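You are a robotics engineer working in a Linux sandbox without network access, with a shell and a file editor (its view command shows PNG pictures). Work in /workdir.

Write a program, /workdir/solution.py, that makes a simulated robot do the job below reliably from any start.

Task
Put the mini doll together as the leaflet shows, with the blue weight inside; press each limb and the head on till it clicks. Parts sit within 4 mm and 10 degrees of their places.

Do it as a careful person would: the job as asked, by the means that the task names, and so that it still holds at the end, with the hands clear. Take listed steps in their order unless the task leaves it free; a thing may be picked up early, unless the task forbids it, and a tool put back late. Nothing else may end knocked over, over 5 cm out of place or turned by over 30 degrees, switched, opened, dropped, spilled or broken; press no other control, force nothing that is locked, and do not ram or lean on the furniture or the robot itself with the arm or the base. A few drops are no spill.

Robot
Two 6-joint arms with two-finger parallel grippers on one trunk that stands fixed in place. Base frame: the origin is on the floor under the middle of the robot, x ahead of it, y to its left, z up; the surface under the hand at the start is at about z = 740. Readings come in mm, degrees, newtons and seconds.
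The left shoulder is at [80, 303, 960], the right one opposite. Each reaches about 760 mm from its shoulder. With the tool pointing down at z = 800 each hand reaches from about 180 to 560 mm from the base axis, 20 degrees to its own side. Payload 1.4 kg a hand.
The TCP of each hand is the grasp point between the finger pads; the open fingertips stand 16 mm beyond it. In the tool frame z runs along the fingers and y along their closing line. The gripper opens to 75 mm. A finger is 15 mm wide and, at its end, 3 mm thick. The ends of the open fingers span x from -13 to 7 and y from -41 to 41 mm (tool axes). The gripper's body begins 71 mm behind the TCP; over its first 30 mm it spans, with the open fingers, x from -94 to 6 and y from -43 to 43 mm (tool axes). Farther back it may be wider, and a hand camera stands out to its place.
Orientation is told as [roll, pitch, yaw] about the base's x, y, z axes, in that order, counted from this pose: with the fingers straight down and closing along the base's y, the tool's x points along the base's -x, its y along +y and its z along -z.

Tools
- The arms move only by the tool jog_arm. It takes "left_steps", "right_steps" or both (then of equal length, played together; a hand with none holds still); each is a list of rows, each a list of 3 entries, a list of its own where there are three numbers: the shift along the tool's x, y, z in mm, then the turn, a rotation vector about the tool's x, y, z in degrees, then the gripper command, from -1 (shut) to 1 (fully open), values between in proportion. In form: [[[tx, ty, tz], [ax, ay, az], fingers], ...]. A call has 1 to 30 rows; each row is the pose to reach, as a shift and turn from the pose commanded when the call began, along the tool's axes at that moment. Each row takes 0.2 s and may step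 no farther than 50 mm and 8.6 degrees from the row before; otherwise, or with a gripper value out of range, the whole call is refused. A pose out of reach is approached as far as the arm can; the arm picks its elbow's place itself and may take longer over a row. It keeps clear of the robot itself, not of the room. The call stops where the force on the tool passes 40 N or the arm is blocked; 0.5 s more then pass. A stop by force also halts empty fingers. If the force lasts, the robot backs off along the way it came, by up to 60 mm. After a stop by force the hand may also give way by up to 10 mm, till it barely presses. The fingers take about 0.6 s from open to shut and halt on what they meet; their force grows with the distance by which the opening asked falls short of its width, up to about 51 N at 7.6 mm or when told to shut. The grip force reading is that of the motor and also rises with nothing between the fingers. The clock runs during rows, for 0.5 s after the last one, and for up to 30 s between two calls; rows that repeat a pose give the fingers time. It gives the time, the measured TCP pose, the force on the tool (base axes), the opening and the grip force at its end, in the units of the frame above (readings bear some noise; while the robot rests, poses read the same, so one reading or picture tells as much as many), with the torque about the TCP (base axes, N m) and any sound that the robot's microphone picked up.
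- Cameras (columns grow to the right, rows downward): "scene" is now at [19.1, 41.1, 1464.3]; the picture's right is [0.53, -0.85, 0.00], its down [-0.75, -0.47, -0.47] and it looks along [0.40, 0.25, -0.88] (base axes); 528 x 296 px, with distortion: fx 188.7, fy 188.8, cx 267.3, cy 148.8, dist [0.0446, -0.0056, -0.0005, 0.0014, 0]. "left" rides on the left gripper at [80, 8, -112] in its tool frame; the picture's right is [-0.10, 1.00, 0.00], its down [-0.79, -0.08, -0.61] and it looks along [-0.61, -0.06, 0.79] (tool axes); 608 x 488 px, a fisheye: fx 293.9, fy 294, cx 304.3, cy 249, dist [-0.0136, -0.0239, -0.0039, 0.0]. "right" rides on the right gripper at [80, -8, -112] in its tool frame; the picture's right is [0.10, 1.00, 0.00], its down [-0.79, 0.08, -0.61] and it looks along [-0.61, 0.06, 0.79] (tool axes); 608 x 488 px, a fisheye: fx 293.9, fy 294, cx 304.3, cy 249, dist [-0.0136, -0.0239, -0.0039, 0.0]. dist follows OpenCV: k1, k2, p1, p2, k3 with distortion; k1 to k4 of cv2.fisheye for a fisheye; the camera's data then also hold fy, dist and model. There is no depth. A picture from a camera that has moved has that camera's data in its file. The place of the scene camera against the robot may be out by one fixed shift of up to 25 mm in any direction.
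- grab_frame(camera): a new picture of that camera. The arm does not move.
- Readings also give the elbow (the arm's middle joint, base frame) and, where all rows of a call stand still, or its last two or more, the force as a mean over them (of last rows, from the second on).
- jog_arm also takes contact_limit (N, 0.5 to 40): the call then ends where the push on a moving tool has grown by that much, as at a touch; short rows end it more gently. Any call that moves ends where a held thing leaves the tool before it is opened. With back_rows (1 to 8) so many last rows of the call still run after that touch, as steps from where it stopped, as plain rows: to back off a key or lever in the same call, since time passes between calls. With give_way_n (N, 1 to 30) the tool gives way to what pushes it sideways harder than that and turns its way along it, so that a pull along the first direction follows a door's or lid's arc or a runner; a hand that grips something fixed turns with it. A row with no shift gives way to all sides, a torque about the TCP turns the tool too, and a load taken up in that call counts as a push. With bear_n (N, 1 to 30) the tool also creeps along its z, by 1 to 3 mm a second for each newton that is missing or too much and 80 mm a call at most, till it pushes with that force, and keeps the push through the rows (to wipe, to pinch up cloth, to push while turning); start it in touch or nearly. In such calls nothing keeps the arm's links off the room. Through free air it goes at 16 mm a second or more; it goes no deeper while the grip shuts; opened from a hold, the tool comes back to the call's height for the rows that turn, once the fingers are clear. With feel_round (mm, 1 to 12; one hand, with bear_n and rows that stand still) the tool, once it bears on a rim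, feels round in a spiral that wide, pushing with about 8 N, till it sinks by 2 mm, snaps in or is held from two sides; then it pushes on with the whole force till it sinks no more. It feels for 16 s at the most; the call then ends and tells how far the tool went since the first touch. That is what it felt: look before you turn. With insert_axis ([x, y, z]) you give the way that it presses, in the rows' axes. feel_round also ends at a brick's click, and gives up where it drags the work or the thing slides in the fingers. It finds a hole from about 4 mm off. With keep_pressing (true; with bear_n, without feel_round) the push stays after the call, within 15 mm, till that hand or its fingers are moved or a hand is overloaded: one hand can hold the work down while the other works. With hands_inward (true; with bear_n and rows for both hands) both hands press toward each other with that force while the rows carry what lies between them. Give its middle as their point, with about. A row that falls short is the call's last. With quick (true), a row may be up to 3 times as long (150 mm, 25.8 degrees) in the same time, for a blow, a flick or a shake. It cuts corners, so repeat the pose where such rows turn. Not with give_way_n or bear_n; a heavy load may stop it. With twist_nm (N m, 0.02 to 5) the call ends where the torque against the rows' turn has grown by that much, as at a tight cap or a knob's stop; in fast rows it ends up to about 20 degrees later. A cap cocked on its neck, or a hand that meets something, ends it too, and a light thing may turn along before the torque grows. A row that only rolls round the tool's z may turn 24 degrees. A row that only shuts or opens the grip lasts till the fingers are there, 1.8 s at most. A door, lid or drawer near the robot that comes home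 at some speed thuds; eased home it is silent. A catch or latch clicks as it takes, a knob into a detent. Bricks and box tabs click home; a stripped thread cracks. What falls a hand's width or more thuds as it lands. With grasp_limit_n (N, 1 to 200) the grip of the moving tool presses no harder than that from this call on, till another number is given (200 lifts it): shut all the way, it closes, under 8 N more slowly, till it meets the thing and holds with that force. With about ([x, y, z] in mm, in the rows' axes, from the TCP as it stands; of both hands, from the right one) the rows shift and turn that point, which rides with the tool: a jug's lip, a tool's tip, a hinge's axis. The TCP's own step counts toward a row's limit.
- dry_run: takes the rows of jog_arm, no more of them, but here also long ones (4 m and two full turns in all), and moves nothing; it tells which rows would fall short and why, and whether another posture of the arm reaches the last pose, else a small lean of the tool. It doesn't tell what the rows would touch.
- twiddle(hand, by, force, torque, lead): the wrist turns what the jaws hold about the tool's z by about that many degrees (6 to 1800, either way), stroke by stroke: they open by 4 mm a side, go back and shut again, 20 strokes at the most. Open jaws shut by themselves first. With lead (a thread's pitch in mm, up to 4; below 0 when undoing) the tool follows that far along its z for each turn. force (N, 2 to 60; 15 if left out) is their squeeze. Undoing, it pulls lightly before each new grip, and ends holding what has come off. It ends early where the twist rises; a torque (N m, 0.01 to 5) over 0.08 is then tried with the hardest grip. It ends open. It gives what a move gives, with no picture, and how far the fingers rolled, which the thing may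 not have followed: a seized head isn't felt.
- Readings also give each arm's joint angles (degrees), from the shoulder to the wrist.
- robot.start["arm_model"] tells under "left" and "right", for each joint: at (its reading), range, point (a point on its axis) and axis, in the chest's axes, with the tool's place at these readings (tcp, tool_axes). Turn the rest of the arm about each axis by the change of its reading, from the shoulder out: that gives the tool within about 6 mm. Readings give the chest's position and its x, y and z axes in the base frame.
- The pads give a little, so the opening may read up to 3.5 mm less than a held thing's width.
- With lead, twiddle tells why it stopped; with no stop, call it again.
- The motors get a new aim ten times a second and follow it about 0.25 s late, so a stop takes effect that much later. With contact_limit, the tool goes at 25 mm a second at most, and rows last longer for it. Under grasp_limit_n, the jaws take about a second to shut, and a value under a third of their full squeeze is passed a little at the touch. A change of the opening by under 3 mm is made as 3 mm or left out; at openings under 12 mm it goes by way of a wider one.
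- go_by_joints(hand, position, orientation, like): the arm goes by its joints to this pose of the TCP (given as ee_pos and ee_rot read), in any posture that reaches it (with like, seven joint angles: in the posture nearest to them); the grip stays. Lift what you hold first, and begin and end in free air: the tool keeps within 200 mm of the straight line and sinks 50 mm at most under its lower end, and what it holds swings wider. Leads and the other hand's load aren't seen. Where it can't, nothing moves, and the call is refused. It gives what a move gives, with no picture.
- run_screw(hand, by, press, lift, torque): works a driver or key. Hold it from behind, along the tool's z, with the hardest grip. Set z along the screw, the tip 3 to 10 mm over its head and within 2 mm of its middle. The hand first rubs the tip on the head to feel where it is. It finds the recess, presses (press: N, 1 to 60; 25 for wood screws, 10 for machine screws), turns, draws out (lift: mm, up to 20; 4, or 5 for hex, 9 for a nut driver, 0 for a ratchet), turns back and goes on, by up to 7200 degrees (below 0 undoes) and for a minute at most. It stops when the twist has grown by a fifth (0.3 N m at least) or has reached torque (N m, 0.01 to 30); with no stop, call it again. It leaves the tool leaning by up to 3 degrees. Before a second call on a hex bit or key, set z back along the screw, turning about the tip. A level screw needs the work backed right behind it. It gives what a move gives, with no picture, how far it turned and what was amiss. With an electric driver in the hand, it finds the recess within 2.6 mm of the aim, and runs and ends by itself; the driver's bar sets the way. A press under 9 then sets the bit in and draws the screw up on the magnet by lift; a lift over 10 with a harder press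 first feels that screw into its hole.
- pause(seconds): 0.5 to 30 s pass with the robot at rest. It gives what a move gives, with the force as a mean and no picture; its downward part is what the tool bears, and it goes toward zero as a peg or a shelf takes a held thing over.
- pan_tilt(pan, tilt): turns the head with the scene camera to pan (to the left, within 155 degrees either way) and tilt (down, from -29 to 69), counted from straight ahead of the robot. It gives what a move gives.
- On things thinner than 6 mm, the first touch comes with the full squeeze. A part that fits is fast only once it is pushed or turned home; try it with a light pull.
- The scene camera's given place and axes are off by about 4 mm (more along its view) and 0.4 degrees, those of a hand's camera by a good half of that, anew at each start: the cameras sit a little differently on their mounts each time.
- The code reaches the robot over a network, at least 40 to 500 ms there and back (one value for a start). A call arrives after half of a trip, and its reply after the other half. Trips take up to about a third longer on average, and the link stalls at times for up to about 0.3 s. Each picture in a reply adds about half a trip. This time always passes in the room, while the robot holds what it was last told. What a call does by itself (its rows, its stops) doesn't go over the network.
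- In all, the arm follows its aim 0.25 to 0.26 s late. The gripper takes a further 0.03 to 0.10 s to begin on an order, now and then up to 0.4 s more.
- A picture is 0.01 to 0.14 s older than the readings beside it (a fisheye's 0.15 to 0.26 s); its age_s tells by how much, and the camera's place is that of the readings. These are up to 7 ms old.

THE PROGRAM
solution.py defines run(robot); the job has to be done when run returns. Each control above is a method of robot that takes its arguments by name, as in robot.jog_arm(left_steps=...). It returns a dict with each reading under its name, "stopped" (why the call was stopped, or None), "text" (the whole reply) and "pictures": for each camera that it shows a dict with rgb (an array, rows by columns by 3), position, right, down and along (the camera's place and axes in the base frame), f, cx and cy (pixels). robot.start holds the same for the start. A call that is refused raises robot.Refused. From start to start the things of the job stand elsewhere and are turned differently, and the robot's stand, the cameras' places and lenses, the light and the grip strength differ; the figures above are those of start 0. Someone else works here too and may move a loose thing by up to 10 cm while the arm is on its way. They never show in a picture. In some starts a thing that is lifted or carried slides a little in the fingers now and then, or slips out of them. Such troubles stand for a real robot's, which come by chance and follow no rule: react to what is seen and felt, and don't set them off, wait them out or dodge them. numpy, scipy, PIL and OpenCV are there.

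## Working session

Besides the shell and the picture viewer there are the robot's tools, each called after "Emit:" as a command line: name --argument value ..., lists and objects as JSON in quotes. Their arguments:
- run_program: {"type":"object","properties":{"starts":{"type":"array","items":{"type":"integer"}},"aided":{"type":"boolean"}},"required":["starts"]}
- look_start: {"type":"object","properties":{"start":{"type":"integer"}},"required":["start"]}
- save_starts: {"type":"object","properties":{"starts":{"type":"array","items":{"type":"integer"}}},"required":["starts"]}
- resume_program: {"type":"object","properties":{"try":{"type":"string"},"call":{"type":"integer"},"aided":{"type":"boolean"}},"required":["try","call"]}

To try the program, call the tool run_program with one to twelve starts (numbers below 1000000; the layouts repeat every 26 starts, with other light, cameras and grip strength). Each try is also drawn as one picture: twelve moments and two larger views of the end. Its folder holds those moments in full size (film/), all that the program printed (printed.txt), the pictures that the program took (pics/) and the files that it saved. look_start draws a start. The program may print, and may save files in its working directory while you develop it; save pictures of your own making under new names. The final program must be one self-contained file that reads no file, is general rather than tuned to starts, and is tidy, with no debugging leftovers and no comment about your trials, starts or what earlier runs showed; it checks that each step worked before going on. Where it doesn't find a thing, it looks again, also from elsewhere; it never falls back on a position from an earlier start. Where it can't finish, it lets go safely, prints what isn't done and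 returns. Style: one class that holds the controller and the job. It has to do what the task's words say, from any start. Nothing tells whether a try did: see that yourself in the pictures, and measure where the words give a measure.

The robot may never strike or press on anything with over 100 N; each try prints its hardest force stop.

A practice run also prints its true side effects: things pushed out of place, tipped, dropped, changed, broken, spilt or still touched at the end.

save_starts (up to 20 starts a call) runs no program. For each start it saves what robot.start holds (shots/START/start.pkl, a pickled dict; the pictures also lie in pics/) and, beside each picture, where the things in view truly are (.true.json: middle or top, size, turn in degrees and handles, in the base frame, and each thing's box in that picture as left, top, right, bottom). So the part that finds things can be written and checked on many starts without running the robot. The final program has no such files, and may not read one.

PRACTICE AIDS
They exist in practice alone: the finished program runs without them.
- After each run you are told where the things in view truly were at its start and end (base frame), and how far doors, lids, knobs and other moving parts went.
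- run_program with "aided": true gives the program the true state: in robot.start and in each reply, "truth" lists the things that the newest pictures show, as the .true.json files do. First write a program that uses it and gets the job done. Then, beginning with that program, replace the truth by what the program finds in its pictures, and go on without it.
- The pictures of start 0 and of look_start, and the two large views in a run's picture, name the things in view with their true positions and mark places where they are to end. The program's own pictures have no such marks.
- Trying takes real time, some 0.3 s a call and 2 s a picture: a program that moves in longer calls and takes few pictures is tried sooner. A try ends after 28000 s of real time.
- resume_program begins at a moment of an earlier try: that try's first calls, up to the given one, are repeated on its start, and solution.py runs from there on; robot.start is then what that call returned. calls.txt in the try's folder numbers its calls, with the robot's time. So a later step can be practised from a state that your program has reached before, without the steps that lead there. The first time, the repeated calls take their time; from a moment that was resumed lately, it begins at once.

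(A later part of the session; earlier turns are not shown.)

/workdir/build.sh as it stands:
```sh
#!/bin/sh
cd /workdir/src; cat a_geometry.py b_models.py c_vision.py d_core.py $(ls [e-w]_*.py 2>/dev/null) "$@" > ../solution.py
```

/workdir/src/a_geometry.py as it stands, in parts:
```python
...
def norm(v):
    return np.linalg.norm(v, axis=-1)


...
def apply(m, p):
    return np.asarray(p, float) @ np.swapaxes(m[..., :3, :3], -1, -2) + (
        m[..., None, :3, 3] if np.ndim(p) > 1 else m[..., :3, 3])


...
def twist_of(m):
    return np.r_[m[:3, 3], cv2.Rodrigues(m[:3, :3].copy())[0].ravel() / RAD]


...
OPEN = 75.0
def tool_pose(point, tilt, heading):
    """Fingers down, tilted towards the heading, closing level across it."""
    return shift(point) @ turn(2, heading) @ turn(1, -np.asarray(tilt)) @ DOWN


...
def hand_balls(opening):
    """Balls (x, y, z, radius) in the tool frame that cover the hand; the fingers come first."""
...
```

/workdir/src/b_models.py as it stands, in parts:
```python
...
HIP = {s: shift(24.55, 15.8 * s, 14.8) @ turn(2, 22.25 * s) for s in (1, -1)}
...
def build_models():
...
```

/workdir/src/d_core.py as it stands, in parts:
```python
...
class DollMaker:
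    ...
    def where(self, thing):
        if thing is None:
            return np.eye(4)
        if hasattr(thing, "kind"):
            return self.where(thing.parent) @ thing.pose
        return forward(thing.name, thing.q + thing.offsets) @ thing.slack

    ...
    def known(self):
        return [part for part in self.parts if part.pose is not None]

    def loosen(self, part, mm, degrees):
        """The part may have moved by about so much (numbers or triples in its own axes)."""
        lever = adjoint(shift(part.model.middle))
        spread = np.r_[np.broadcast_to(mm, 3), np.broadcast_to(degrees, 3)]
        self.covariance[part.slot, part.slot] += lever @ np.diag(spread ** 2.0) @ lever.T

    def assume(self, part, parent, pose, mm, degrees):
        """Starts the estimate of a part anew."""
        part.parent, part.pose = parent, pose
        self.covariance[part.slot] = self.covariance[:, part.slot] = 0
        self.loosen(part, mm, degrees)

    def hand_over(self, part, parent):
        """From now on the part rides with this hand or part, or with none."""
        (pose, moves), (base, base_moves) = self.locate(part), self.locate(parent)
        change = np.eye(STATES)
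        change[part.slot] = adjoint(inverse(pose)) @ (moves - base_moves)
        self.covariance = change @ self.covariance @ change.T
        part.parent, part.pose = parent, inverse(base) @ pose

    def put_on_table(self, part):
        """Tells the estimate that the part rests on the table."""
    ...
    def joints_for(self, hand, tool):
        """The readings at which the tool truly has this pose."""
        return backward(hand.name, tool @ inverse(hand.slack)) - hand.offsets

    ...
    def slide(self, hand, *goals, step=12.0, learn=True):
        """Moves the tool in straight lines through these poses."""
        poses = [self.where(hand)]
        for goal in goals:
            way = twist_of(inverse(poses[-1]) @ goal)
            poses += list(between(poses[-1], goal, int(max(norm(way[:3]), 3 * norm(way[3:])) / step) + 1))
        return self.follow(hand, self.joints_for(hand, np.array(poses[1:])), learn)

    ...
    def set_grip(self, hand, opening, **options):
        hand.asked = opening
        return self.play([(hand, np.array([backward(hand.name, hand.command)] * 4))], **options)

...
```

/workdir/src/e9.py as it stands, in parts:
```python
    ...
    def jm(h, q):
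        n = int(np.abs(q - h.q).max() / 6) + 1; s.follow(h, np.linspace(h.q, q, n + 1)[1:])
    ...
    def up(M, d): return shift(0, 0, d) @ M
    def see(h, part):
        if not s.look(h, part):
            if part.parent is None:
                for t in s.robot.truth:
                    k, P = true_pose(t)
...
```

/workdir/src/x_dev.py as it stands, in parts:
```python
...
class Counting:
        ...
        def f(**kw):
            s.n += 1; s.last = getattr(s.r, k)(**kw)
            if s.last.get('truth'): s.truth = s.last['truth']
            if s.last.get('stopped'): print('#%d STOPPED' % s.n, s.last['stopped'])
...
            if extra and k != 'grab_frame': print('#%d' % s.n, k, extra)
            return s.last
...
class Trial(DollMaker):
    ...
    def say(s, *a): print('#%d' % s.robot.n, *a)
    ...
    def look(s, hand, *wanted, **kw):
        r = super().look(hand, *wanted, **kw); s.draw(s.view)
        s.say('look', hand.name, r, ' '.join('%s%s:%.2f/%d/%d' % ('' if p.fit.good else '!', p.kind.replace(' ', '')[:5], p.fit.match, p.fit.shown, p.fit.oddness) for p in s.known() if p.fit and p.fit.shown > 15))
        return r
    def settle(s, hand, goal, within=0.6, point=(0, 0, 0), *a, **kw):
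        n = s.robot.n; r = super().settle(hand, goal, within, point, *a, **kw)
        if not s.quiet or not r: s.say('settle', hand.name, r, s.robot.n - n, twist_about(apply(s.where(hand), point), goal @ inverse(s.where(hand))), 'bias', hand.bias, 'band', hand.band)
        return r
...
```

```bash
cd /workdir; cat src/x_dev.py src/e9.py; cat dev/show.py dev/off.py
```

```text
import pickle, time, os
np.set_printoptions(precision=2, suppress=True, linewidth=190)


def true_pose(t):
    c = np.array(t['centre'], float); n = t['name'].split()[-1]
    if n in ('torso', 'head'):
        return n, shift(c[0], c[1], TABLE) @ turn(2, t['yaw'] - 90) @ shift(-2.2 * (n == 'head'), 0, 0)
    if n == 'leg':
        return n, shift(c[0], c[1], TABLE) @ turn(2, t['yaw'] + 173.3) @ shift(-40, 0, 0) @ REST[n]
    if n == 'arm':
        n, s = ('left arm', 1) if t['tilt'] == 94 else ('right arm', -1)
        return n, shift(c[0], c[1], TABLE) @ turn(2, t['yaw'] + 90 * s) @ shift(-22.5, 20 * s, 0) @ REST[n]
    return n, shift(c[0], c[1], TABLE)


class Counting:
    def __init__(s, robot):
        s.r = robot; s.start = robot.start; s.Refused = robot.Refused; s.n = 0; s.last = robot.start; s.truth = robot.start.get('truth')
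    def __getattr__(s, k):
        def f(**kw):
            s.n += 1; s.last = getattr(s.r, k)(**kw)
            if s.last.get('truth'): s.truth = s.last['truth']
            if s.last.get('stopped'): print('#%d STOPPED' % s.n, s.last['stopped'])
            extra = [l for l in s.last['text'].split('\n') if not l.startswith(('left', 'right', 'clock', 'chest', 'head pan', 'stops so far', 'stopped in'))]
            if extra and k != 'grab_frame': print('#%d' % s.n, k, extra)
            return s.last
        return f


class Trial(DollMaker):
    quiet = False
    def __init__(s, robot):
        super().__init__(Counting(robot)); os.makedirs('dbg', exist_ok=True)
    def say(s, *a): print('#%d' % s.robot.n, *a)
    def state(s):
        return pickle.dumps({k: v for k, v in s.__dict__.items() if k not in ('robot', 'models', 'view')}, 4)
    def dump(s, name):
        for p in s.parts: p.model = None
        open('dbg/%s.pkl' % name, 'wb').write(pickle.dumps((s.robot.n, s.state())))
        for p in s.parts: p.model = s.models[p.kind]
    def load(s, blob):
        s.robot.n, st = pickle.loads(blob); s.__dict__.update(pickle.loads(st))
        for p in s.parts: p.model = s.models[p.kind]
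    def snapshot(s, hand):
        v = super().snapshot(hand); s.dump('%04d' % s.robot.n)
        pickle.dump(dict(s.robot.last['pictures'][hand.name], rgb=cv2.imencode('.png', v.rgb)[1], hand=hand.name), open('dbg/%04d.pic' % s.robot.n, 'wb'))
        return v
    def draw(s, view):
        k = 2; im = cv2.resize((255 * (view.rgb / 255.) ** .7).astype(np.uint8), None, fx=k, fy=k, interpolation=cv2.INTER_CUBIC)
        for p in s.known():
            l = outline(view, p.model, s.expectation(view, p)[0], s.surroundings(view, p))
            if len(l.point) < 3: continue
            find_edges(view, l, 3)
            for uv, q, o in zip(project(view, l.point), l.sure, l.offset):
                cv2.circle(im, tuple(np.round(uv * k + .5).astype(int).tolist()), 1, (80, 80, 255) if q < .3 else (0, 255, 0) if abs(o) < 1 else (255, 0, 0), -1)
        cv2.imwrite('dbg/%04d_%s.jpg' % (s.robot.n, view.hand.name), im[..., ::-1])
    def look(s, hand, *wanted, **kw):
        r = super().look(hand, *wanted, **kw); s.draw(s.view)
        s.say('look', hand.name, r, ' '.join('%s%s:%.2f/%d/%d' % ('' if p.fit.good else '!', p.kind.replace(' ', '')[:5], p.fit.match, p.fit.shown, p.fit.oddness) for p in s.known() if p.fit and p.fit.shown > 15))
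        return r
    def settle(s, hand, goal, within=0.6, point=(0, 0, 0), *a, **kw):
        n = s.robot.n; r = super().settle(hand, goal, within, point, *a, **kw)
        if not s.quiet or not r: s.say('settle', hand.name, r, s.robot.n - n, twist_about(apply(s.where(hand), point), goal @ inverse(s.where(hand))), 'bias', hand.bias, 'band', hand.band)
        return r
    def follow(s, hand, path, learn=True, extra=0.):
        q0, c0 = hand.q.copy(), backward(hand.name, hand.command); r = super().follow(hand, path, learn, extra)
        with open('dbg/follow.txt', 'a') as f: print(s.robot.n, hand.index, int(learn), len(path), *np.r_[q0, c0, path[-1], backward(hand.name, hand.command), hand.q].round(3), file=f)
        return r
    def from_truth(s, things):
        for t in things:
            k, P = true_pose(t)
            for p in s.parts:
                if p.kind == k and (p.pose is None or norm(p.pose[:3, 3] - P[:3, 3]) < 20):
                    if p.pose is None: s.assume(p, None, P, 2, 3); s.put_on_table(p)
                    break


def run(robot):
    s = Trial(robot); L, R = s.hands
    s.from_truth(robot.start['truth'])
    home = {h.name: backward(h.name, tool_pose((330, 300 * SIDE[h.name], 980), 15, -25 * SIDE[h.name])) for h in s.hands}
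    def jm(h, q):
        n = int(np.abs(q - h.q).max() / 6) + 1; s.follow(h, np.linspace(h.q, q, n + 1)[1:])
    for h in s.hands: s.anchor(h, home[h.name])
    for h in s.hands:
        g = SIDE[h.name]
        for p, t, a in (((400, 180 * g, 930), 10, -25 * g), ((440, 60 * g, 900), 20, -35 * g)):
            jm(h, s.joints_for(h, tool_pose(p, t, a))); s.snapshot(h); s.from_truth(s.robot.truth); s.look(h)
        jm(h, home[h.name])
    def up(M, d): return shift(0, 0, d) @ M
    def see(h, part):
        if not s.look(h, part):
            if part.parent is None:
                for t in s.robot.truth:
                    k, P = true_pose(t)
                    if k == part.kind and 15 < norm(P[:3, 3] - s.where(part)[:3, 3]) < 120: print('moved', t); raise RuntimeError("moved")
    def pick(h, part, G, opening=OPEN):
        h.asked = opening
        jm(h, s.joints_for(h, up(s.where(part) @ G, 100))); see(h, part)
        s.slide(h, up(s.where(part) @ G, 30)); see(h, part)
        s.slide(h, s.where(part) @ G, step=6); s.look(h, part); s.settle(h, s.where(part) @ G, 1)
        s.set_grip(h, 0); s.hand_over(part, h); s.loosen(part, 1.5, 4); s.look(h, part)
        s.say('gripped', part.kind, h.opening, twist_of(G @ part.pose))
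    torso = s.torso
    G = tool_pose((0, 0, 48), 30, -22.25 + 90)
    print(s.joints_for(L, s.where(torso) @ G))
    pick(L, torso, G); s.slide(L, up(s.where(L), 50))
    site = shift(490, -30, TABLE) @ turn(2, 215 + 22.25)
    M = site @ inverse(torso.pose); print(s.joints_for(L, M))
    jm(L, s.joints_for(L, up(M, 50))); s.slide(L, up(M, 6)); s.look(L, torso); M = site @ inverse(torso.pose); s.settle(L, up(M, 4), 1); s.slide(L, up(M, -2), learn=False)
    qL = L.q.copy(); base = s.where(torso)[:3, 3]
    s.play([(L, np.array([s.loaded(L, qL, -UP * x, base) for x in (1, 2, 3, 4, 5, 6, 6)]))]); s.loosen(torso, .5, 1); s.put_on_table(torso); s.look(L, torso)
    s.say('torso at', twist_of(s.where(torso)), L.force, L.q - qL); qL = L.q.copy()
    leg = min(s.parts[3:5], key=lambda p: p.pose[1, 3])
    pick(R, leg, tool_pose((42, 0, 5.5), 40, 180), 50); s.slide(R, up(s.where(R), 60)); s.look(R, leg); s.say('in hand', twist_of(leg.pose))
    def limb_goal(d, z=0): return s.where(torso) @ HIP[-1] @ shift(d, 0, z) @ inverse(leg.pose)
    def rel(): return twist_of(inverse(s.where(torso) @ HIP[-1]) @ s.where(leg))
    def both(): s.look(R, torso, leg); s.look(L, torso, leg); s.say('seen', rel())
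    jm(R, s.joints_for(R, limb_goal(60, 50))); both()
    s.slide(R, limb_goal(22, 25)); both()
    s.slide(R, limb_goal(14, 2), step=5); both()
    tip = leg.pose[:3, 3]; seat = s.where(torso) @ HIP[-1]; ax = -seat[:3, 0]; pt = seat[:3, 3]
    s.settle(R, limb_goal(9.5, .3), .7, tip, ax); both()
    s.dump('ready')
    for d in (7, 5):
        s.slide(R, limb_goal(d), step=1, learn=False); s.say('d', d, rel(), R.force)
    both(); qR = s.joints_for(R, limb_goal(3)); f0 = 0
    def push(fs): return s.play([(R, np.array([s.loaded(R, qR, ax * x, pt) for x in fs])), (L, np.array([s.loaded(L, qL, -ax * x, pt) + s.loaded(L, qL, -UP * (6 + .2 * x), base) - qL - L.bias for x in fs]))])
    click = False
    for f in (1, 2, 3, 5, 7, 9, 11):
        ok = push(np.r_[np.linspace(f0, f, 5)[1:], f]); f0 = f; click = 'click' in s.sounds
        s.say('f', f, rel(), R.force, L.force, 'dqL', L.q - qL, 'dqR', R.q - qR)
        if f in (3, 7, 11) or click: s.loosen(leg, .5, 1); s.loosen(torso, .5, 1); both()
        if not ok or click: break
    for f in (14, 17, 20, 24):
        if not ok or click or rel()[0] > 6: break
        ok = push(np.r_[np.linspace(f0, f, 5)[1:], f, f, np.linspace(f, f0, 5)[1:], f0]); click = 'click' in s.sounds
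        s.say('f', f, rel(), R.force, L.force, 'dqL', L.q - qL, 'dqR', R.q - qR); s.loosen(leg, .5, 1); s.loosen(torso, .5, 1); both()
    if ok: push(np.linspace(f0, 0, 10))
    both()
    s.set_grip(R, 45); s.hand_over(leg, torso); s.loosen(leg, 1, 3); both()
    s.slide(R, up(s.where(R), 80)); both()
    s.play([(L, np.linspace(backward('left', L.command), qL, 6))])
    s.slide(L, up(s.where(L), 20)); s.loosen(leg, 1, 3); both(); s.slide(L, up(s.where(L), -20))
    s.set_grip(L, OPEN); s.hand_over(torso, None); s.slide(L, up(s.where(L), 80)); s.loosen(torso, 1, 2); both()
    print([t for t in s.robot.truth if t['name'][-3:] in ('leg', 'rso')]); s.dump('end')
import sys,glob,cv2,numpy as np
run=sorted(glob.glob('/workdir/runs/%s*'%sys.argv[1]))[0];ims=[];z=None
for a in sys.argv[2:]:
    if a.startswith('z'): z=[int(x) for x in a[1:].split(',')];continue
    f=sorted(glob.glob(run+'/**/%04d_*.jpg'%int(a),recursive=True))
    if not f: print('no',a);continue
    im=cv2.imread(f[0])
    im=im[z[1]*2-z[2]*2:z[1]*2+z[2]*2,z[0]*2-z[2]*2:z[0]*2+z[2]*2] if z else im[:,120:1096]
    im=cv2.resize(im,(600,600),interpolation=cv2.INTER_AREA);cv2.putText(im,f[0].split('/')[-1][:-4],(5,20),0,.7,(0,255,255),2);ims.append(im)
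n=2 if len(ims) in(2,4) else min(3,len(ims))
while len(ims)%n: ims.append(ims[0]*0)
cv2.imwrite('/workdir/tmp/a.png',np.vstack([np.hstack(ims[i:i+n]) for i in range(0,len(ims),n)]))
"""offline access to logged states and pictures"""
import sys,glob,pickle,cv2,numpy as np,os
src=''.join(open(f).read() for f in sorted(glob.glob('/workdir/src/[a-w]_*.py')))+open('/workdir/src/x_dev.py').read()
exec(compile(src,'all','exec'),globals())
_M=None
def blank():
    global _M
    s=Trial.__new__(Trial); s.robot=Record(n=0)
    if _M is None: _M=build_models()
    s.models=_M; return s
def rundir(run): return glob.glob('/workdir/runs/%s*'%run)[0]
def state(run,name):
    s=blank(); f=glob.glob(rundir(run)+'/**/%s.pkl'%(name if isinstance(name,str) else '%04d'%name),recursive=True)[0]
    s.load(open(f,'rb').read()); return s
def pic(run,n):
    p=pickle.load(open(glob.glob(rundir(run)+'/**/%04d.pic'%n,recursive=True)[0],'rb')); p['rgb']=cv2.imdecode(p['rgb'],1); return p
def both(run,n):
    s=state(run,n); p=pic(run,n); h=s.hands[p['hand']=='right']; v=make_view(p,h.table); v.hand=h; return s,v
def overlay(s,v,fits,k=3,reach=3):
    im=cv2.resize((255*(v.rgb/255.)**.7).astype(np.uint8),None,fx=k,fy=k,interpolation=cv2.INTER_CUBIC); pts=[]
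    for p,pose in fits:
        l=outline(v,p.model,pose,s.surroundings(v,p))
        if len(l.point)<3: continue
        find_edges(v,l,reach); uvs=project(v,l.point); pts.append(uvs)
        for uv,q,o in zip(uvs,l.sure,l.offset):
            cv2.circle(im,tuple(np.round(uv*k+(k-1)/2).astype(int).tolist()),1,(80,80,255) if q<.3 else (0,255,0) if abs(o)<1 else (255,0,0),-1)
    if not pts: return cv2.resize(im,(600,600))[...,::-1].copy()
    pts=np.vstack(pts); c=(pts.min(0)+pts.max(0))/2; r=max((pts.max(0)-pts.min(0)).max()/2+12,30)
    return cv2.resize(cv2.getRectSubPix(im,(int(2*r*k),)*2,tuple((c*k).tolist())),(600,600),interpolation=cv2.INTER_AREA)[...,::-1].copy()
def sheet(ims,names=None,n=3,f='/workdir/tmp/a.png'):
    for im,t in zip(ims,names or []): cv2.putText(im,t,(5,20),0,.6,(0,255,255),2)
    while len(ims)%n: ims.append(ims[0]*0)
    cv2.imwrite(f,np.vstack([np.hstack(ims[i:i+n]) for i in range(0,len(ims),n)]))
```

View /workdir/start0/pics/000_scene.png

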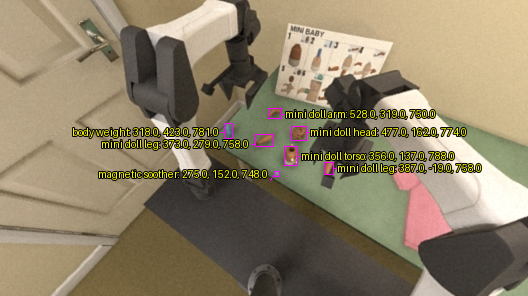

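```bash
cd /workdir; cat runs/017_start13/printed.txt | cut -c1-260; ls runs/017_start13; ls tmp | head -80
```

```text
#5 look left True torso:0.82/419/0 leg:0.95/147/0
#8 look left True torso:0.87/576/4 weigh:0.94/68/0 leg:0.96/192/0 leg:0.76/127/1 right:0.89/187/0
#12 look right True leg:0.99/173/0
#15 look right True torso:0.75/178/4 head:0.90/149/0 leg:0.98/138/2 leg:0.97/202/1 lefta:0.94/145/0 sooth:0.94/44/0
[ 16.41  34.08 108.46   7.31  93.18   5.65]
#18 look left True torso:0.86/628/1 leg:0.91/197/2 right:0.94/140/0
#20 look left True torso:0.85/792/1 leg:0.84/219/0
#22 look left True torso:0.87/587/1 leg:0.68/161/0
#23 settle left True 1 [ 0.01 -0.41  0.39 -0.06 -0.07 -0.09] bias [ 0.01  0.03 -0.07 -0.03  0.1   0.05] band [0.24 0.5  0.41 0.36 0.47 0.34]
#25 look left True torso:0.81/473/3 !weigh:0.69/21/0 leg:0.70/212/12
#25 gripped torso 48.0 [ 3.36 -0.83  1.65  0.46  0.42 -0.21]
[ 36.11  54.09  72.17  25.26  80.19 -17.18]
#29 look left True torso:0.77/475/0 weigh:0.99/203/2 leg:0.58/133/2 sooth:0.70/66/1
#33 settle left True 4 [-0.14 -0.3   0.75 -0.32 -0.52 -0.23] bias [ 0.02 -0.17 -0.01 -0.19  0.07  0.  ] band [0.24 0.48 0.41 0.34 0.48 0.37]
#36 look left True torso:0.76/474/0 weigh:0.94/205/5 leg:0.55/133/4 sooth:0.76/67/0
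#36 torso at [ 490.31  -32.36  740.14    0.07   -0.12 -123.15] [-0.4  0.8  6.4] [ 0.03  0.03  0.13  0.04  0.08 -0.01]
#38 look right True torso:0.71/400/2 head:0.90/116/0 weigh:0.98/140/0 leg:0.76/98/1 leg:0.94/262/1 lefta:0.92/145/0 sooth:0.91/50/0
#40 look right True torso:0.76/435/3 head:0.72/43/0 weigh:0.95/110/0 leg:0.77/97/0 leg:0.87/277/4 lefta:0.87/155/0
#42 look right True torso:0.69/484/1 weigh:0.91/61/0 leg:0.68/92/0 leg:0.76/247/3 lefta:0.76/127/0
#44 settle right True 2 [-0.15  0.66  0.05  0.97  0.24  0.61] bias [ 0.01  0.04 -0.14 -0.05 -0.03  0.03] band [0.26 0.49 0.48 0.37 0.43 0.34]
#46 look right True torso:0.70/485/7 head:0.72/71/1 weigh:0.98/109/0 leg:0.63/78/0 leg:0.71/178/0 lefta:0.86/67/0 sooth:0.76/49/0
#46 gripped leg 25.6 [ 1.   -1.78  0.13 -0.52  0.    0.25]
#48 look right True torso:0.76/417/4 head:0.91/112/1 weigh:0.98/145/0 leg:0.90/87/0 leg:0.83/204/0 sooth:0.86/53/0
#48 in hand [-27.97   1.84  30.83 168.68  -0.16 -61.54]
#50 look right False !torso:0.15/69/0 leg:0.87/111/13 leg:0.83/129/0 lefta:0.92/135/0
#51 look left True torso:0.75/476/1 weigh:0.96/205/26 leg:0.88/256/11 sooth:0.77/65/0
#51 seen [57.87  3.39 46.61  0.47 -0.53 -0.4 ]
#53 look right True torso:0.55/75/0 head:0.74/159/0 weigh:0.98/49/0 leg:0.87/122/0 leg:0.82/131/0 lefta:0.84/153/0 sooth:0.84/49/0
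#54 look left True torso:0.77/459/0 weigh:0.97/205/2 leg:0.83/278/2 sooth:0.76/65/0
#54 seen [21.26 -1.44 24.86  0.1  -0.33  0.23]
#56 look right False head:0.79/130/0 !weigh:0.98/23/0 leg:0.68/100/6 leg:0.78/150/0 lefta:0.76/159/3 sooth:0.76/48/0
#57 look left True torso:0.74/466/0 weigh:0.98/205/4 leg:0.70/249/1 sooth:0.78/65/0
#57 seen [15.02 -1.17 -0.12 -0.04 -0.3   0.32]
#71 settle right False 14 [ 1.38  0.61  0.2  -1.07  0.99 -0.11] bias [-0.01 -0.15 -0.03 -0.16 -0.01 -0.01] band [0.22 0.52 0.47 0.42 0.41 0.35]
#72 look right False !torso:0.97/18/0 head:0.79/129/0 weigh:0.99/28/0 leg:0.75/111/0 leg:0.83/175/0 lefta:0.76/151/0 sooth:0.80/49/0
#73 look left True torso:0.74/463/0 weigh:0.97/205/2 leg:0.66/225/2 sooth:0.79/65/0
#73 seen [10.67 -0.54  0.38 -0.31  1.41  0.02]
#74 d 7 [12.62 -1.26 -2.47 -0.07 -0.67 -0.22] [-2.7 -1.9  2.1]
#75 d 5 [12.78  0.76 -2.37 -0.13 -1.38 -0.55] [-3.5 -1.5  1.6]
#76 look right False !torso:0.81/24/0 head:0.78/128/0 leg:0.74/99/1 leg:0.80/156/1 lefta:0.79/162/0 sooth:0.81/50/0
#77 look left True torso:0.74/475/0 weigh:0.95/205/32 leg:0.68/245/8 sooth:0.73/65/0
#77 seen [14.24  0.48 -2.15 -0.16 -1.35 -0.7 ]
#78 f 1 [12.33  0.6  -2.25 -0.19 -1.1  -0.81] [-3.1 -2.   1.5] [1.5 1.6 5.3] dqL [-0.14 -0.07  0.2  -0.15 -0.28  0.74] dqR [ 0.01 -0.78  0.85  1.27  0.36  0.45]
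#79 f 2 [11.06  0.39 -2.12 -0.12 -0.91 -1.03] [-4.3 -1.3  0.2] [2.1 0.5 6. ] dqL [-0.11 -0.09  0.21 -0.15 -0.27  0.94] dqR [ 0.07 -0.73  0.76  1.2   0.49  0.5 ]
#80 STOPPED stopped in row 4 (left hand): the arm was blocked (hand on the other arm); the commanded pose is now the measured one
#80 f 3 [15.24 -1.79 -3.89 -0.8  -1.45 -1.61] [-0.9  0.9  0.6] [0.3 0.5 0.4] dqL [-0.29 -0.14  0.12 -0.74  0.05  1.09] dqR [-0.04 -0.7   0.79  1.25  0.46  0.57]
#81 look right False !torso:0.67/20/1 head:0.81/123/0 leg:0.76/104/0 leg:0.80/148/0 lefta:0.77/161/0 sooth:0.84/50/0
#82 look left True torso:0.77/468/0 weigh:0.94/206/21 leg:0.68/238/13 sooth:0.59/67/0
#82 seen [15.48 -0.19 -2.12 -0.31 -0.45 -1.72]
#83 look right False !torso:0.80/25/0 head:0.78/120/0 leg:0.74/104/0 leg:0.83/150/0 lefta:0.72/161/0 sooth:0.85/50/0
#84 look left True torso:0.76/464/0 weigh:0.97/205/3 leg:0.70/245/1 sooth:0.64/65/0
#84 seen [15.45 -0.07 -2.09 -0.19 -0.6  -1.6 ]
#86 look right True torso:0.76/150/0 head:0.81/120/0 !leg:0.40/39/0 leg:0.84/213/1 lefta:0.73/161/0 sooth:0.85/50/0
#87 look left True torso:0.74/466/0 weigh:0.97/205/0 leg:0.50/222/1 sooth:0.72/65/0
#87 seen [15.46 -0.12 -2.14 -0.51 -0.2  -1.49]
#89 look right True torso:0.83/289/0 head:0.75/159/0 weigh:0.98/46/0 leg:0.89/168/0 leg:0.95/241/3 lefta:0.90/150/0 sooth:0.84/53/0
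#90 look left True torso:0.80/464/0 weigh:0.98/205/0 leg:0.75/409/1 sooth:0.71/65/0
#90 seen [15.46 -0.17 -2.   -0.54 -0.23 -1.43]
#93 look right False torso:0.82/309/3 head:0.73/156/0 weigh:0.98/46/0 leg:0.85/169/0 !leg:0.01/257/0 lefta:0.89/150/0 sooth:0.82/53/0
#94 look left False torso:0.80/460/0 weigh:0.95/201/1 !leg:0.18/404/2 sooth:0.67/67/0
#94 seen [15.44 -0.16 -1.97 -0.52 -0.24 -1.41]
#98 look right True torso:0.83/409/5 head:0.74/158/0 weigh:0.96/68/0 leg:0.93/180/3 leg:0.96/231/16 lefta:0.88/152/1 sooth:0.82/53/0
#99 look left True torso:0.81/704/11 weigh:0.98/174/1 leg:0.98/214/0 leg:0.90/285/4 lefta:0.76/133/0 right:0.94/153/0
#99 seen [12.83  3.22 -1.74 -0.   -0.   -1.15]
[{'name': 'mini doll torso', 'centre': [489.0, -30.0, 788.0], 'size': [58.0, 50.0, 96.0], 'yaw': -34.0, 'tilt': 0, 'foot_top_z': [740.0, 836.0]}, {'name': 'mini doll leg', 'centre': [511.0, 100.0, 758.0], 'size': [36.0, 27.0, 82.0], 'yaw': -18.0, 'tilt': 90, '
calls.txt
dbg
film
film.png
pics
printed.txt
solution.py
a.png
b.png
ba.pkl
c.png
f.py
h.py
head.pkl
k.py
kin.pkl
kin.py
kin0.py
lay.py
layouts.pkl
poses.pkl
t.py
```

```bash
cd /workdir; cat > tmp/c.py <<'E'
import sys; sys.path.insert(0,'dev')
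from off import *
M=build_models()
def balls(P,op): b=hand_balls(op); return np.c_[apply(P,b[:,:3]),b[:,3]]
def gap(a,b): return (norm(a[:,None,:3]-b[None,:,:3])-a[:,None,3]-b[None,:,3]).min()
T=M['torso'].balls
print('leg')
for hz,ht in ((48,30),(40,30),(48,40),(40,45),(48,20),(48,10),(40,0)):
  H=balls(tool_pose((0,0,hz),ht,67.75),48)
  row=[]
  for x,t in ((42,40),(42,45),(42,50),(42,55),(48,45),(48,50),(54,45),(54,50),(60,45),(60,50)):
    L=balls(HIP[-1]@tool_pose((x,0,5.5),t,180),26); L2=balls(HIP[-1]@tool_pose((x,0,5.5),t,180),40)
    row.append('%d/%d:%.0f,%.0f(%.0f)'%(x,t,gap(H,L),gap(H,L2),(L[:,2]-L[:,3]).min()))
  print(hz,ht,'tab %.0f'%(H[:,2]-H[:,3]).min(),' '.join(row))
E
python3 tmp/c.py
```

```text
leg
48 30 tab 32 42/40:-12,-13(5) 42/45:-3,-4(5) 42/50:6,5(6) 42/55:15,14(-3) 48/45:3,2(5) 48/50:12,11(6) 54/45:8,8(5) 54/50:18,17(6) 60/45:14,14(5) 60/50:23,23(6)
40 30 tab 24 42/40:-9,-10(5) 42/45:-1,-1(5) 42/50:8,7(6) 42/55:16,16(-3) 48/45:4,4(5) 48/50:13,13(6) 54/45:10,10(5) 54/50:19,19(6) 60/45:16,15(5) 60/50:25,25(6)
48 40 tab 32 42/40:-12,-10(5) 42/45:-4,-3(5) 42/50:5,6(6) 42/55:14,15(-3) 48/45:2,3(5) 48/50:11,12(6) 54/45:8,9(5) 54/50:17,18(6) 60/45:14,15(5) 60/50:23,24(6)
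40 45 tab 25 42/40:-11,-13(5) 42/45:-3,-4(5) 42/50:6,6(6) 42/55:15,15(-3) 48/45:3,2(5) 48/50:12,12(6) 54/45:9,8(5) 54/50:18,17(6) 60/45:15,14(5) 60/50:24,23(6)
48 20 tab 31 42/40:-11,-12(5) 42/45:-3,-3(5) 42/50:6,6(6) 42/55:15,15(-3) 48/45:3,3(5) 48/50:12,12(6) 54/45:9,9(5) 54/50:18,18(6) 60/45:14,15(5) 60/50:23,24(6)
48 10 tab 31 42/40:-10,-9(5) 42/45:-3,-2(5) 42/50:6,6(6) 42/55:15,15(-3) 48/45:3,3(5) 48/50:11,12(6) 54/45:9,9(5) 54/50:17,18(6) 60/45:14,15(5) 60/50:23,24(6)
40 0 tab 24 42/40:-10,-11(5) 42/45:-2,-2(5) 42/50:7,7(6) 42/55:16,16(-3) 48/45:3,3(5) 48/50:12,12(6) 54/45:9,9(5) 54/50:18,18(6) 60/45:15,15(5) 60/50:24,24(6)
```

```bash
cd /workdir; sed -i 's/tool_pose((42, 0, 5.5), 40, 180), 50)/tool_pose((53, 0, 5.5), 48, 180), 50)/' src/e9.py; ./build.sh x_dev.py e9.py
```

```text
(no output)
```

Emit:
run_program --starts '[13]' --aided true

```text
start 13: the program crashed; ended at 22 s after 18 calls; force stops 0; side effects: none; picture: runs/018_start13/film.png
truly, at the start (base frame, mm): mini doll torso middle [491.0, 185.0, 788.0], turned 13.0 degrees; body weight middle [683.0, -12.0, 781.0], turned 3.0 degrees; mini doll leg middle [511.0, 100.0, 758.0], turned -18.0 degrees; mini doll leg middle [472.0, -202.0, 758.0], turned 7.0 degrees; mini doll arm middle [627.0, 139.0, 750.0], turned 150.0 degrees; mini doll arm middle [666.0, -172.0, 750.0], turned -169.0 degrees; mini doll head middle [676.0, -291.0, 774.0], turned 17.0 degrees
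truly, at the end (base frame, mm): mini doll torso middle [582.0, 220.0, 788.0], turned 1.0 degrees; body weight middle [683.0, -12.0, 781.0], turned 3.0 degrees; mini doll leg middle [511.0, 100.0, 758.0], turned -18.0 degrees; mini doll leg middle [472.0, -202.0, 758.0], turned 7.0 degrees; mini doll arm middle [627.0, 139.0, 750.0], turned 150.0 degrees; mini doll arm middle [666.0, -172.0, 750.0], turned -169.0 degrees; mini doll head middle [676.0, -291.0, 774.0], turned 17.0 degrees; magnetic soother middle [686.0, -74.0, 748.0], turned -96.0 degrees
#5 look left True torso:0.80/422/0 leg:0.95/147/0
#8 look left True torso:0.86/573/2 weigh:0.94/67/0 leg:0.97/194/0 leg:0.76/125/0 right:0.90/186/0
#12 look right True leg:0.99/173/0
#15 look right True torso:0.75/180/4 head:0.89/150/0 leg:0.96/149/1 leg:0.97/202/1 lefta:0.90/146/0 sooth:0.94/44/0
[ 16.27  34.17 108.42   7.28  93.07   5.57]
#18 look left False !torso:0.04/646/1 leg:0.91/197/1 right:0.94/139/0
moved {'name': 'mini doll torso', 'centre': [582.0, 220.0, 788.0], 'size': [58.0, 50.0, 96.0], 'yaw': 1.0, 'tilt': 0, 'foot_top_z': [740.0, 836.0]}
Traceback (most recent call last):
  File "solution.py", line 981, in run
    pick(L, torso, G); s.slide(L, up(s.where(L), 50))
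    ~~~~^^^^^^^^^^^^^
  File "solution.py", line 973, in pick
    jm(h, s.joints_for(h, up(s.where(part) @ G, 100))); see(h, part)
                                                        ~~~^^^^^^^^^
  File "solution.py", line 970, in see
    if k == part.kind and 15 < norm(P[:3, 3] - s.where(part)[:3, 3]) < 120: print('moved', t); raise RuntimeError("moved")
                                                                                               ^^^^^^^^^^^^^^^^^^^^^^^^^^^
RuntimeError: moved
```

```bash
cd /workdir; python3 - <<'E'
s=open('src/e9.py').read()
old=s[s.index("    def see(h, part):"):s.index("    torso = s.torso")]
new='''    def see(h, part):
        if s.look(h, part): return True
        c = [(norm(P[:3, 3] - s.where(part)[:3, 3]), P) for k, P in map(true_pose, s.robot.truth) if k == part.kind and all(norm(P[:3, 3] - s.where(o)[:3, 3]) > 15 for o in s.known() if o is not part)]
        if not c: raise RuntimeError('lost')
        d, P = min(c, key=lambda x: x[0]); print('moved', d); s.assume(part, None, P, 2, 3); s.put_on_table(part); return False
    def pick(h, part, G, opening=OPEN):
        h.asked = opening
        for _ in range(3):
            jm(h, s.joints_for(h, up(s.where(part) @ G, 100)))
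            if not see(h, part): continue
            s.slide(h, up(s.where(part) @ G, 30))
            if see(h, part): break
            s.slide(h, up(s.where(h), 70))
        s.slide(h, s.where(part) @ G, step=6); s.look(h, part); s.settle(h, s.where(part) @ G, 1)
        s.set_grip(h, 0); s.hand_over(part, h); s.loosen(part, 1.5, 4); s.look(h, part)
        s.say('gripped', part.kind, h.opening, twist_of(G @ part.pose))
'''
open('src/e9.py','w').write(s.replace(old,new))
E
./build.sh x_dev.py e9.py
```

```text
(no output)
```

Emit:
run_program --starts '[13]' --aided true

```text
start 13: the program ran to its end; ended at 126 s after 97 calls; force stops 0; side effects: none; picture: runs/019_start13/film.png
truly, at the start (base frame, mm): mini doll torso middle [491.0, 185.0, 788.0], turned 13.0 degrees; body weight middle [683.0, -12.0, 781.0], turned 3.0 degrees; mini doll leg middle [511.0, 100.0, 758.0], turned -18.0 degrees; mini doll leg middle [472.0, -202.0, 758.0], turned 7.0 degrees; mini doll arm middle [627.0, 139.0, 750.0], turned 150.0 degrees; mini doll arm middle [666.0, -172.0, 750.0], turned -169.0 degrees; mini doll head middle [676.0, -291.0, 774.0], turned 17.0 degrees
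truly, at the end (base frame, mm): mini doll torso middle [481.0, -32.0, 788.0], turned -35.0 degrees; body weight middle [683.0, -12.0, 781.0], turned 3.0 degrees; mini doll leg middle [511.0, 100.0, 758.0], turned -18.0 degrees; mini doll leg middle [414.0, -72.0, 758.0], turned 39.0 degrees; mini doll arm middle [627.0, 139.0, 750.0], turned 150.0 degrees; mini doll arm middle [666.0, -172.0, 750.0], turned -169.0 degrees; mini doll head middle [676.0, -291.0, 774.0], turned 17.0 degrees; magnetic soother middle [686.0, -74.0, 748.0], turned -96.0 degrees; leaflet middle [878.0, -186.0, 873.0], turned -92.0 degrees
0.17 -0.23  0.66]
#77 f 5 [ 1.17 -1.2  -1.89  0.32  0.05  0.78] [-4.8 -2.1  1.1] [3.2 0.4 5.5] dqL [ 0.59 -0.13  0.17  0.5  -0.73 -0.02] dqR [ 0.07 -0.31  0.34  0.43 -0.02 -0.02]
#78 STOPPED stopped in row 2 (left hand): the arm was blocked (arm near the other arm); the commanded pose is now the measured one
#78 f 7 [ 8.57 -3.64 -4.36 -0.28 -1.64  0.42] [-0.7 -0.3 -0.6] [-0.1  0.8 -1.2] dqL [ 0.49 -0.35  0.34 -0.34  0.41 -0.29] dqR [ 0.06 -0.23  0.38  0.62 -0.13  0.02]
#79 look right True torso:0.54/67/4 head:0.70/128/0 weigh:0.98/75/0 leg:0.70/120/1 leg:0.77/132/0 lefta:0.76/146/2 sooth:0.75/48/0
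#80 look left True torso:0.75/467/5 !weigh:0.10/205/0 leg:0.70/224/8 !sooth:0.38/66/0
#80 seen [10.54 -2.58 -1.21 -0.35 -0.81  0.37]
#81 look right False !torso:0.47/65/1 head:0.72/128/0 weigh:0.98/75/0 leg:0.70/121/0 leg:0.81/127/0 lefta:0.75/146/0 sooth:0.73/48/0
#82 look left True torso:0.74/471/0 !weigh:0.10/205/0 leg:0.67/222/0 !sooth:0.39/65/0
#82 seen [10.51 -2.6  -1.35 -0.23 -0.8   0.39]
#84 look right True torso:0.67/123/3 head:0.71/128/0 leg:0.61/63/0 leg:0.82/195/0 lefta:0.74/145/0 sooth:0.73/48/0
#85 look left True torso:0.73/475/0 !weigh:0.14/205/0 leg:0.62/238/0 !sooth:0.35/65/0
#85 seen [10.42 -3.01 -1.36 -0.66 -0.84  0.78]
#87 look right True torso:0.84/295/0 head:0.68/142/0 weigh:0.98/110/1 leg:0.93/191/0 leg:0.94/225/4 lefta:0.91/151/1 sooth:0.88/50/0
#88 look left True torso:0.74/473/0 !weigh:0.14/205/0 leg:0.76/389/0 !sooth:0.35/65/0
#88 seen [10.33 -2.88 -1.5  -0.6  -0.88  0.78]
#91 look right False torso:0.73/290/8 head:0.65/133/0 weigh:0.97/110/0 leg:0.89/182/0 !leg:0.04/215/1 lefta:0.86/149/0 sooth:0.85/50/0
#92 look left False torso:0.79/459/0 weigh:0.96/199/11 !leg:0.21/400/3 sooth:0.75/66/0
#92 seen [10.29 -2.98 -1.45 -0.52 -0.86  0.73]
#96 look right True torso:0.84/430/4 head:0.66/131/0 weigh:0.97/114/0 leg:0.91/189/1 leg:0.95/240/3 lefta:0.89/149/0 sooth:0.83/50/0
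#97 look left True torso:0.82/729/7 weigh:0.96/177/0 leg:0.89/282/7 lefta:0.66/80/0 sooth:0.89/53/0
#97 seen [ 8.78 -1.74 -1.67 -0.33 -0.18  3.95]
[{'name': 'mini doll torso', 'centre': [481.0, -32.0, 788.0], 'size': [58.0, 50.0, 96.0], 'yaw': -35.0, 'tilt': 0, 'foot_top_z': [740.0, 836.0]}, {'name': 'mini doll leg', 'centre': [511.0, 100.0, 758.0], 'size': [36.0, 27.0, 82.0], 'yaw': -18.0, 'tilt': 90, 'foot_top_z': [740.0, 776.0]}, {'name': 'mini doll leg', 'centre': [414.0, -72.0, 758.0], 'size': [36.0, 27.0, 82.0], 'yaw': 39.0, 'tilt': 90, 'foot_top_z': [740.0, 775.0]}]
```

```bash
cd /workdir; sed -n 14,60p runs/019_start13/printed.txt | cut -c1-220; python3 dev/show.py 019 51 54 57 z304,249,130 68 73 80
```

```text
[ 36.15  53.82  72.41  24.89  80.99 -16.97]
#30 look left True torso:0.78/460/0 weigh:0.97/203/4 leg:0.57/141/3 sooth:0.71/66/0
#32 settle left True 2 [-0.24 -0.08  0.74  0.07 -0.39  0.4 ] bias [-0.06 -0.24  0.15 -0.37  0.02 -0.01] band [0.22 0.4  0.47 0.43 0.44 0.35]
#35 look left True torso:0.75/487/0 weigh:0.96/205/8 leg:0.52/146/5 sooth:0.74/65/0
#35 torso at [ 490.99  -31.84  740.18    0.04   -0.2  -122.86] [-0.1 -1.9  6.7] [-0.03 -0.1   0.36 -0.24 -0.06 -0.12]
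#37 look right True torso:0.71/401/4 head:0.87/171/0 leg:0.85/111/6 leg:0.92/260/2 lefta:0.88/135/0 sooth:0.82/52/0
#39 look right True torso:0.69/469/1 head:0.77/70/0 weigh:0.98/136/0 leg:0.73/123/0 leg:0.83/248/3 lefta:0.84/145/0 sooth:0.81/49/0
#41 look right True torso:0.64/455/0 head:0.75/33/0 weigh:0.94/97/0 leg:0.59/118/0 leg:0.65/234/1 lefta:0.66/40/0
#41 settle right True 0 [ 0.05  0.26  0.37  0.19 -0.3  -0.08] bias [ 0.06 -0.01 -0.15  0.    0.08  0.11] band [0.26 0.47 0.44 0.35 0.45 0.33]
#43 look right True torso:0.65/461/1 head:0.68/103/0 weigh:0.97/144/0 leg:0.58/117/0 leg:0.49/134/0 sooth:0.67/49/0
#43 gripped leg 22.8 [ 0.99  0.29  0.43  0.26 -0.64 -1.55]
#45 look right True torso:0.71/432/4 head:0.80/168/0 weigh:0.97/141/0 leg:0.83/128/0 leg:0.84/163/0 !lefta:0.26/16/0 sooth:0.81/50/0
#45 in hand [ -31.27    0.62   41.88 -163.8    -1.19   73.45]
#47 look right True torso:0.69/168/8 leg:0.90/141/0 leg:0.78/75/0 lefta:0.88/134/0
#48 look left True torso:0.77/471/1 weigh:0.53/205/14 leg:0.79/250/17 sooth:0.54/67/0
#48 seen [59.18  4.05 47.32  0.15 -0.63 -0.55]
#50 look right True torso:0.57/126/1 head:0.74/162/0 leg:0.78/137/0 leg:0.82/83/0 lefta:0.74/151/1 sooth:0.85/47/0
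#51 look left True torso:0.75/472/1 weigh:0.96/205/32 leg:0.81/268/5 sooth:0.65/67/0
#51 seen [22.28  0.02 24.02 -0.09 -0.38  0.21]
#53 look right False !torso:0.42/46/0 head:0.72/161/0 weigh:0.98/79/0 leg:0.80/120/0 leg:0.84/110/0 lefta:0.69/146/0 sooth:0.70/47/0
#54 look left True torso:0.75/470/0 weigh:0.97/205/2 leg:0.73/248/3 sooth:0.70/67/0
#54 seen [14.38 -0.48  1.04 -0.21 -0.35  0.15]
#65 settle right True 11 [-0.03 -0.06 -0.33 -0.42  0.94  0.18] bias [ 0.07 -0.06 -0.12 -0.19  0.07  0.07] band [0.26 0.47 0.44 0.48 0.47 0.33]
#66 look right False !torso:0.53/42/0 head:0.65/154/0 weigh:0.98/86/0 leg:0.71/127/0 leg:0.86/113/0 lefta:0.74/145/0 sooth:0.72/48/0
#67 look left True torso:0.72/472/0 weigh:0.98/205/0 leg:0.69/216/0 sooth:0.73/67/0
#67 seen [ 7.97 -0.    0.63  0.35  0.97  0.06]
#68 d 7 [ 7.31  0.71 -0.08 -0.1  -0.04 -0.24] [-1.  -0.4 -3.2]
#69 d 5 [ 7.77 -1.58 -2.19 -0.27 -0.56  0.18] [-1.8 -1.4  0.9]
#70 look right True torso:0.65/51/0 head:0.68/128/0 weigh:0.97/80/0 leg:0.68/120/0 leg:0.75/137/0 lefta:0.72/146/0 sooth:0.71/48/0
#71 look left True torso:0.73/465/0 weigh:0.98/205/0 leg:0.64/213/0 sooth:0.78/65/0
#71 seen [ 7.82 -1.5  -2.2  -0.21 -0.56  0.21]
#72 f 1 [ 5.34 -1.28 -1.68 -0.24 -0.49  0.24] [-3.1 -1.2 -0.2] [ 2.1 -1.3  7. ] dqL [ 0.41 -0.06 -0.04  0.7  -0.23 -0.1 ] dqR [-0.01 -0.35  0.46  0.55 -0.19 -0.02]
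#73 f 2 [ 3.55 -1.75 -1.48 -0.37 -0.4   0.32] [-2.3 -2.1  2.5] [0.9 0.  5.3] dqL [ 0.52 -0.19  0.29  0.34 -0.38 -0.06] dqR [ 0.05 -0.37  0.4   0.62 -0.04  0.03]
#74 f 3 [ 2.76 -2.26 -1.47 -0.48 -0.12  0.42] [-3.4 -0.5  1.1] [0.7 0.5 5.6] dqL [ 0.5  -0.22  0.37  0.25 -0.61 -0.07] dqR [ 0.12 -0.32  0.42  0.45  0.    0.08]
#75 look right True torso:0.49/65/2 head:0.70/128/1 weigh:0.95/77/0 leg:0.63/120/3 leg:0.76/127/0 lefta:0.74/145/4 sooth:0.68/48/0
#76 look left False torso:0.78/397/0 !weigh:0.12/204/0 !leg:0.41/186/0 !sooth:0.26/65/0
#76 seen [ 3.18 -1.45 -2.38  0.17 -0.23  0.66]
#77 f 5 [ 1.17 -1.2  -1.89  0.32  0.05  0.78] [-4.8 -2.1  1.1] [3.2 0.4 5.5] dqL [ 0.59 -0.13  0.17  0.5  -0.73 -0.02] dqR [ 0.07 -0.31  0.34  0.43 -0.02 -0.02]
#78 STOPPED stopped in row 2 (left hand): the arm was blocked (arm near the other arm); the commanded pose is now the measured one
#78 f 7 [ 8.57 -3.64 -4.36 -0.28 -1.64  0.42] [-0.7 -0.3 -0.6] [-0.1  0.8 -1.2] dqL [ 0.49 -0.35  0.34 -0.34  0.41 -0.29] dqR [ 0.06 -0.23  0.38  0.62 -0.13  0.02]
#79 look right True torso:0.54/67/4 head:0.70/128/0 weigh:0.98/75/0 leg:0.70/120/1 leg:0.77/132/0 lefta:0.76/146/2 sooth:0.75/48/0
#80 look left True torso:0.75/467/5 !weigh:0.10/205/0 leg:0.70/224/8 !sooth:0.38/66/0
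#80 seen [10.54 -2.58 -1.21 -0.35 -0.81  0.37]
#81 look right False !torso:0.47/65/1 head:0.72/128/0 weigh:0.98/75/0 leg:0.70/121/0 leg:0.81/127/0 lefta:0.75/146/0 sooth:0.73/48/0
#82 look left True torso:0.74/471/0 !weigh:0.10/205/0 leg:0.67/222/0 !sooth:0.39/65/0
#82 seen [10.51 -2.6  -1.35 -0.23 -0.8   0.39]
#84 look right True torso:0.67/123/3 head:0.71/128/0 leg:0.61/63/0 leg:0.82/195/0 lefta:0.74/145/0 sooth:0.73/48/0
no 57
no 68
no 73
```

```bash
cd /workdir; python3 dev/show.py 019 z304,249,170 67 71 76 80 66 75; sed -n 70,80p runs/019_start13/calls.txt | cut -c1-200
```

```text
70 95.8 s grab_frame
71 96.4 s grab_frame
72 98.5 s jog_arm
73 100.2 s jog_arm
74 101.9 s jog_arm
75 102.0 s grab_frame
76 102.8 s grab_frame
77 104.6 s jog_arm
78 105.6 s jog_arm
79 105.8 s grab_frame
80 106.4 s grab_frame
```

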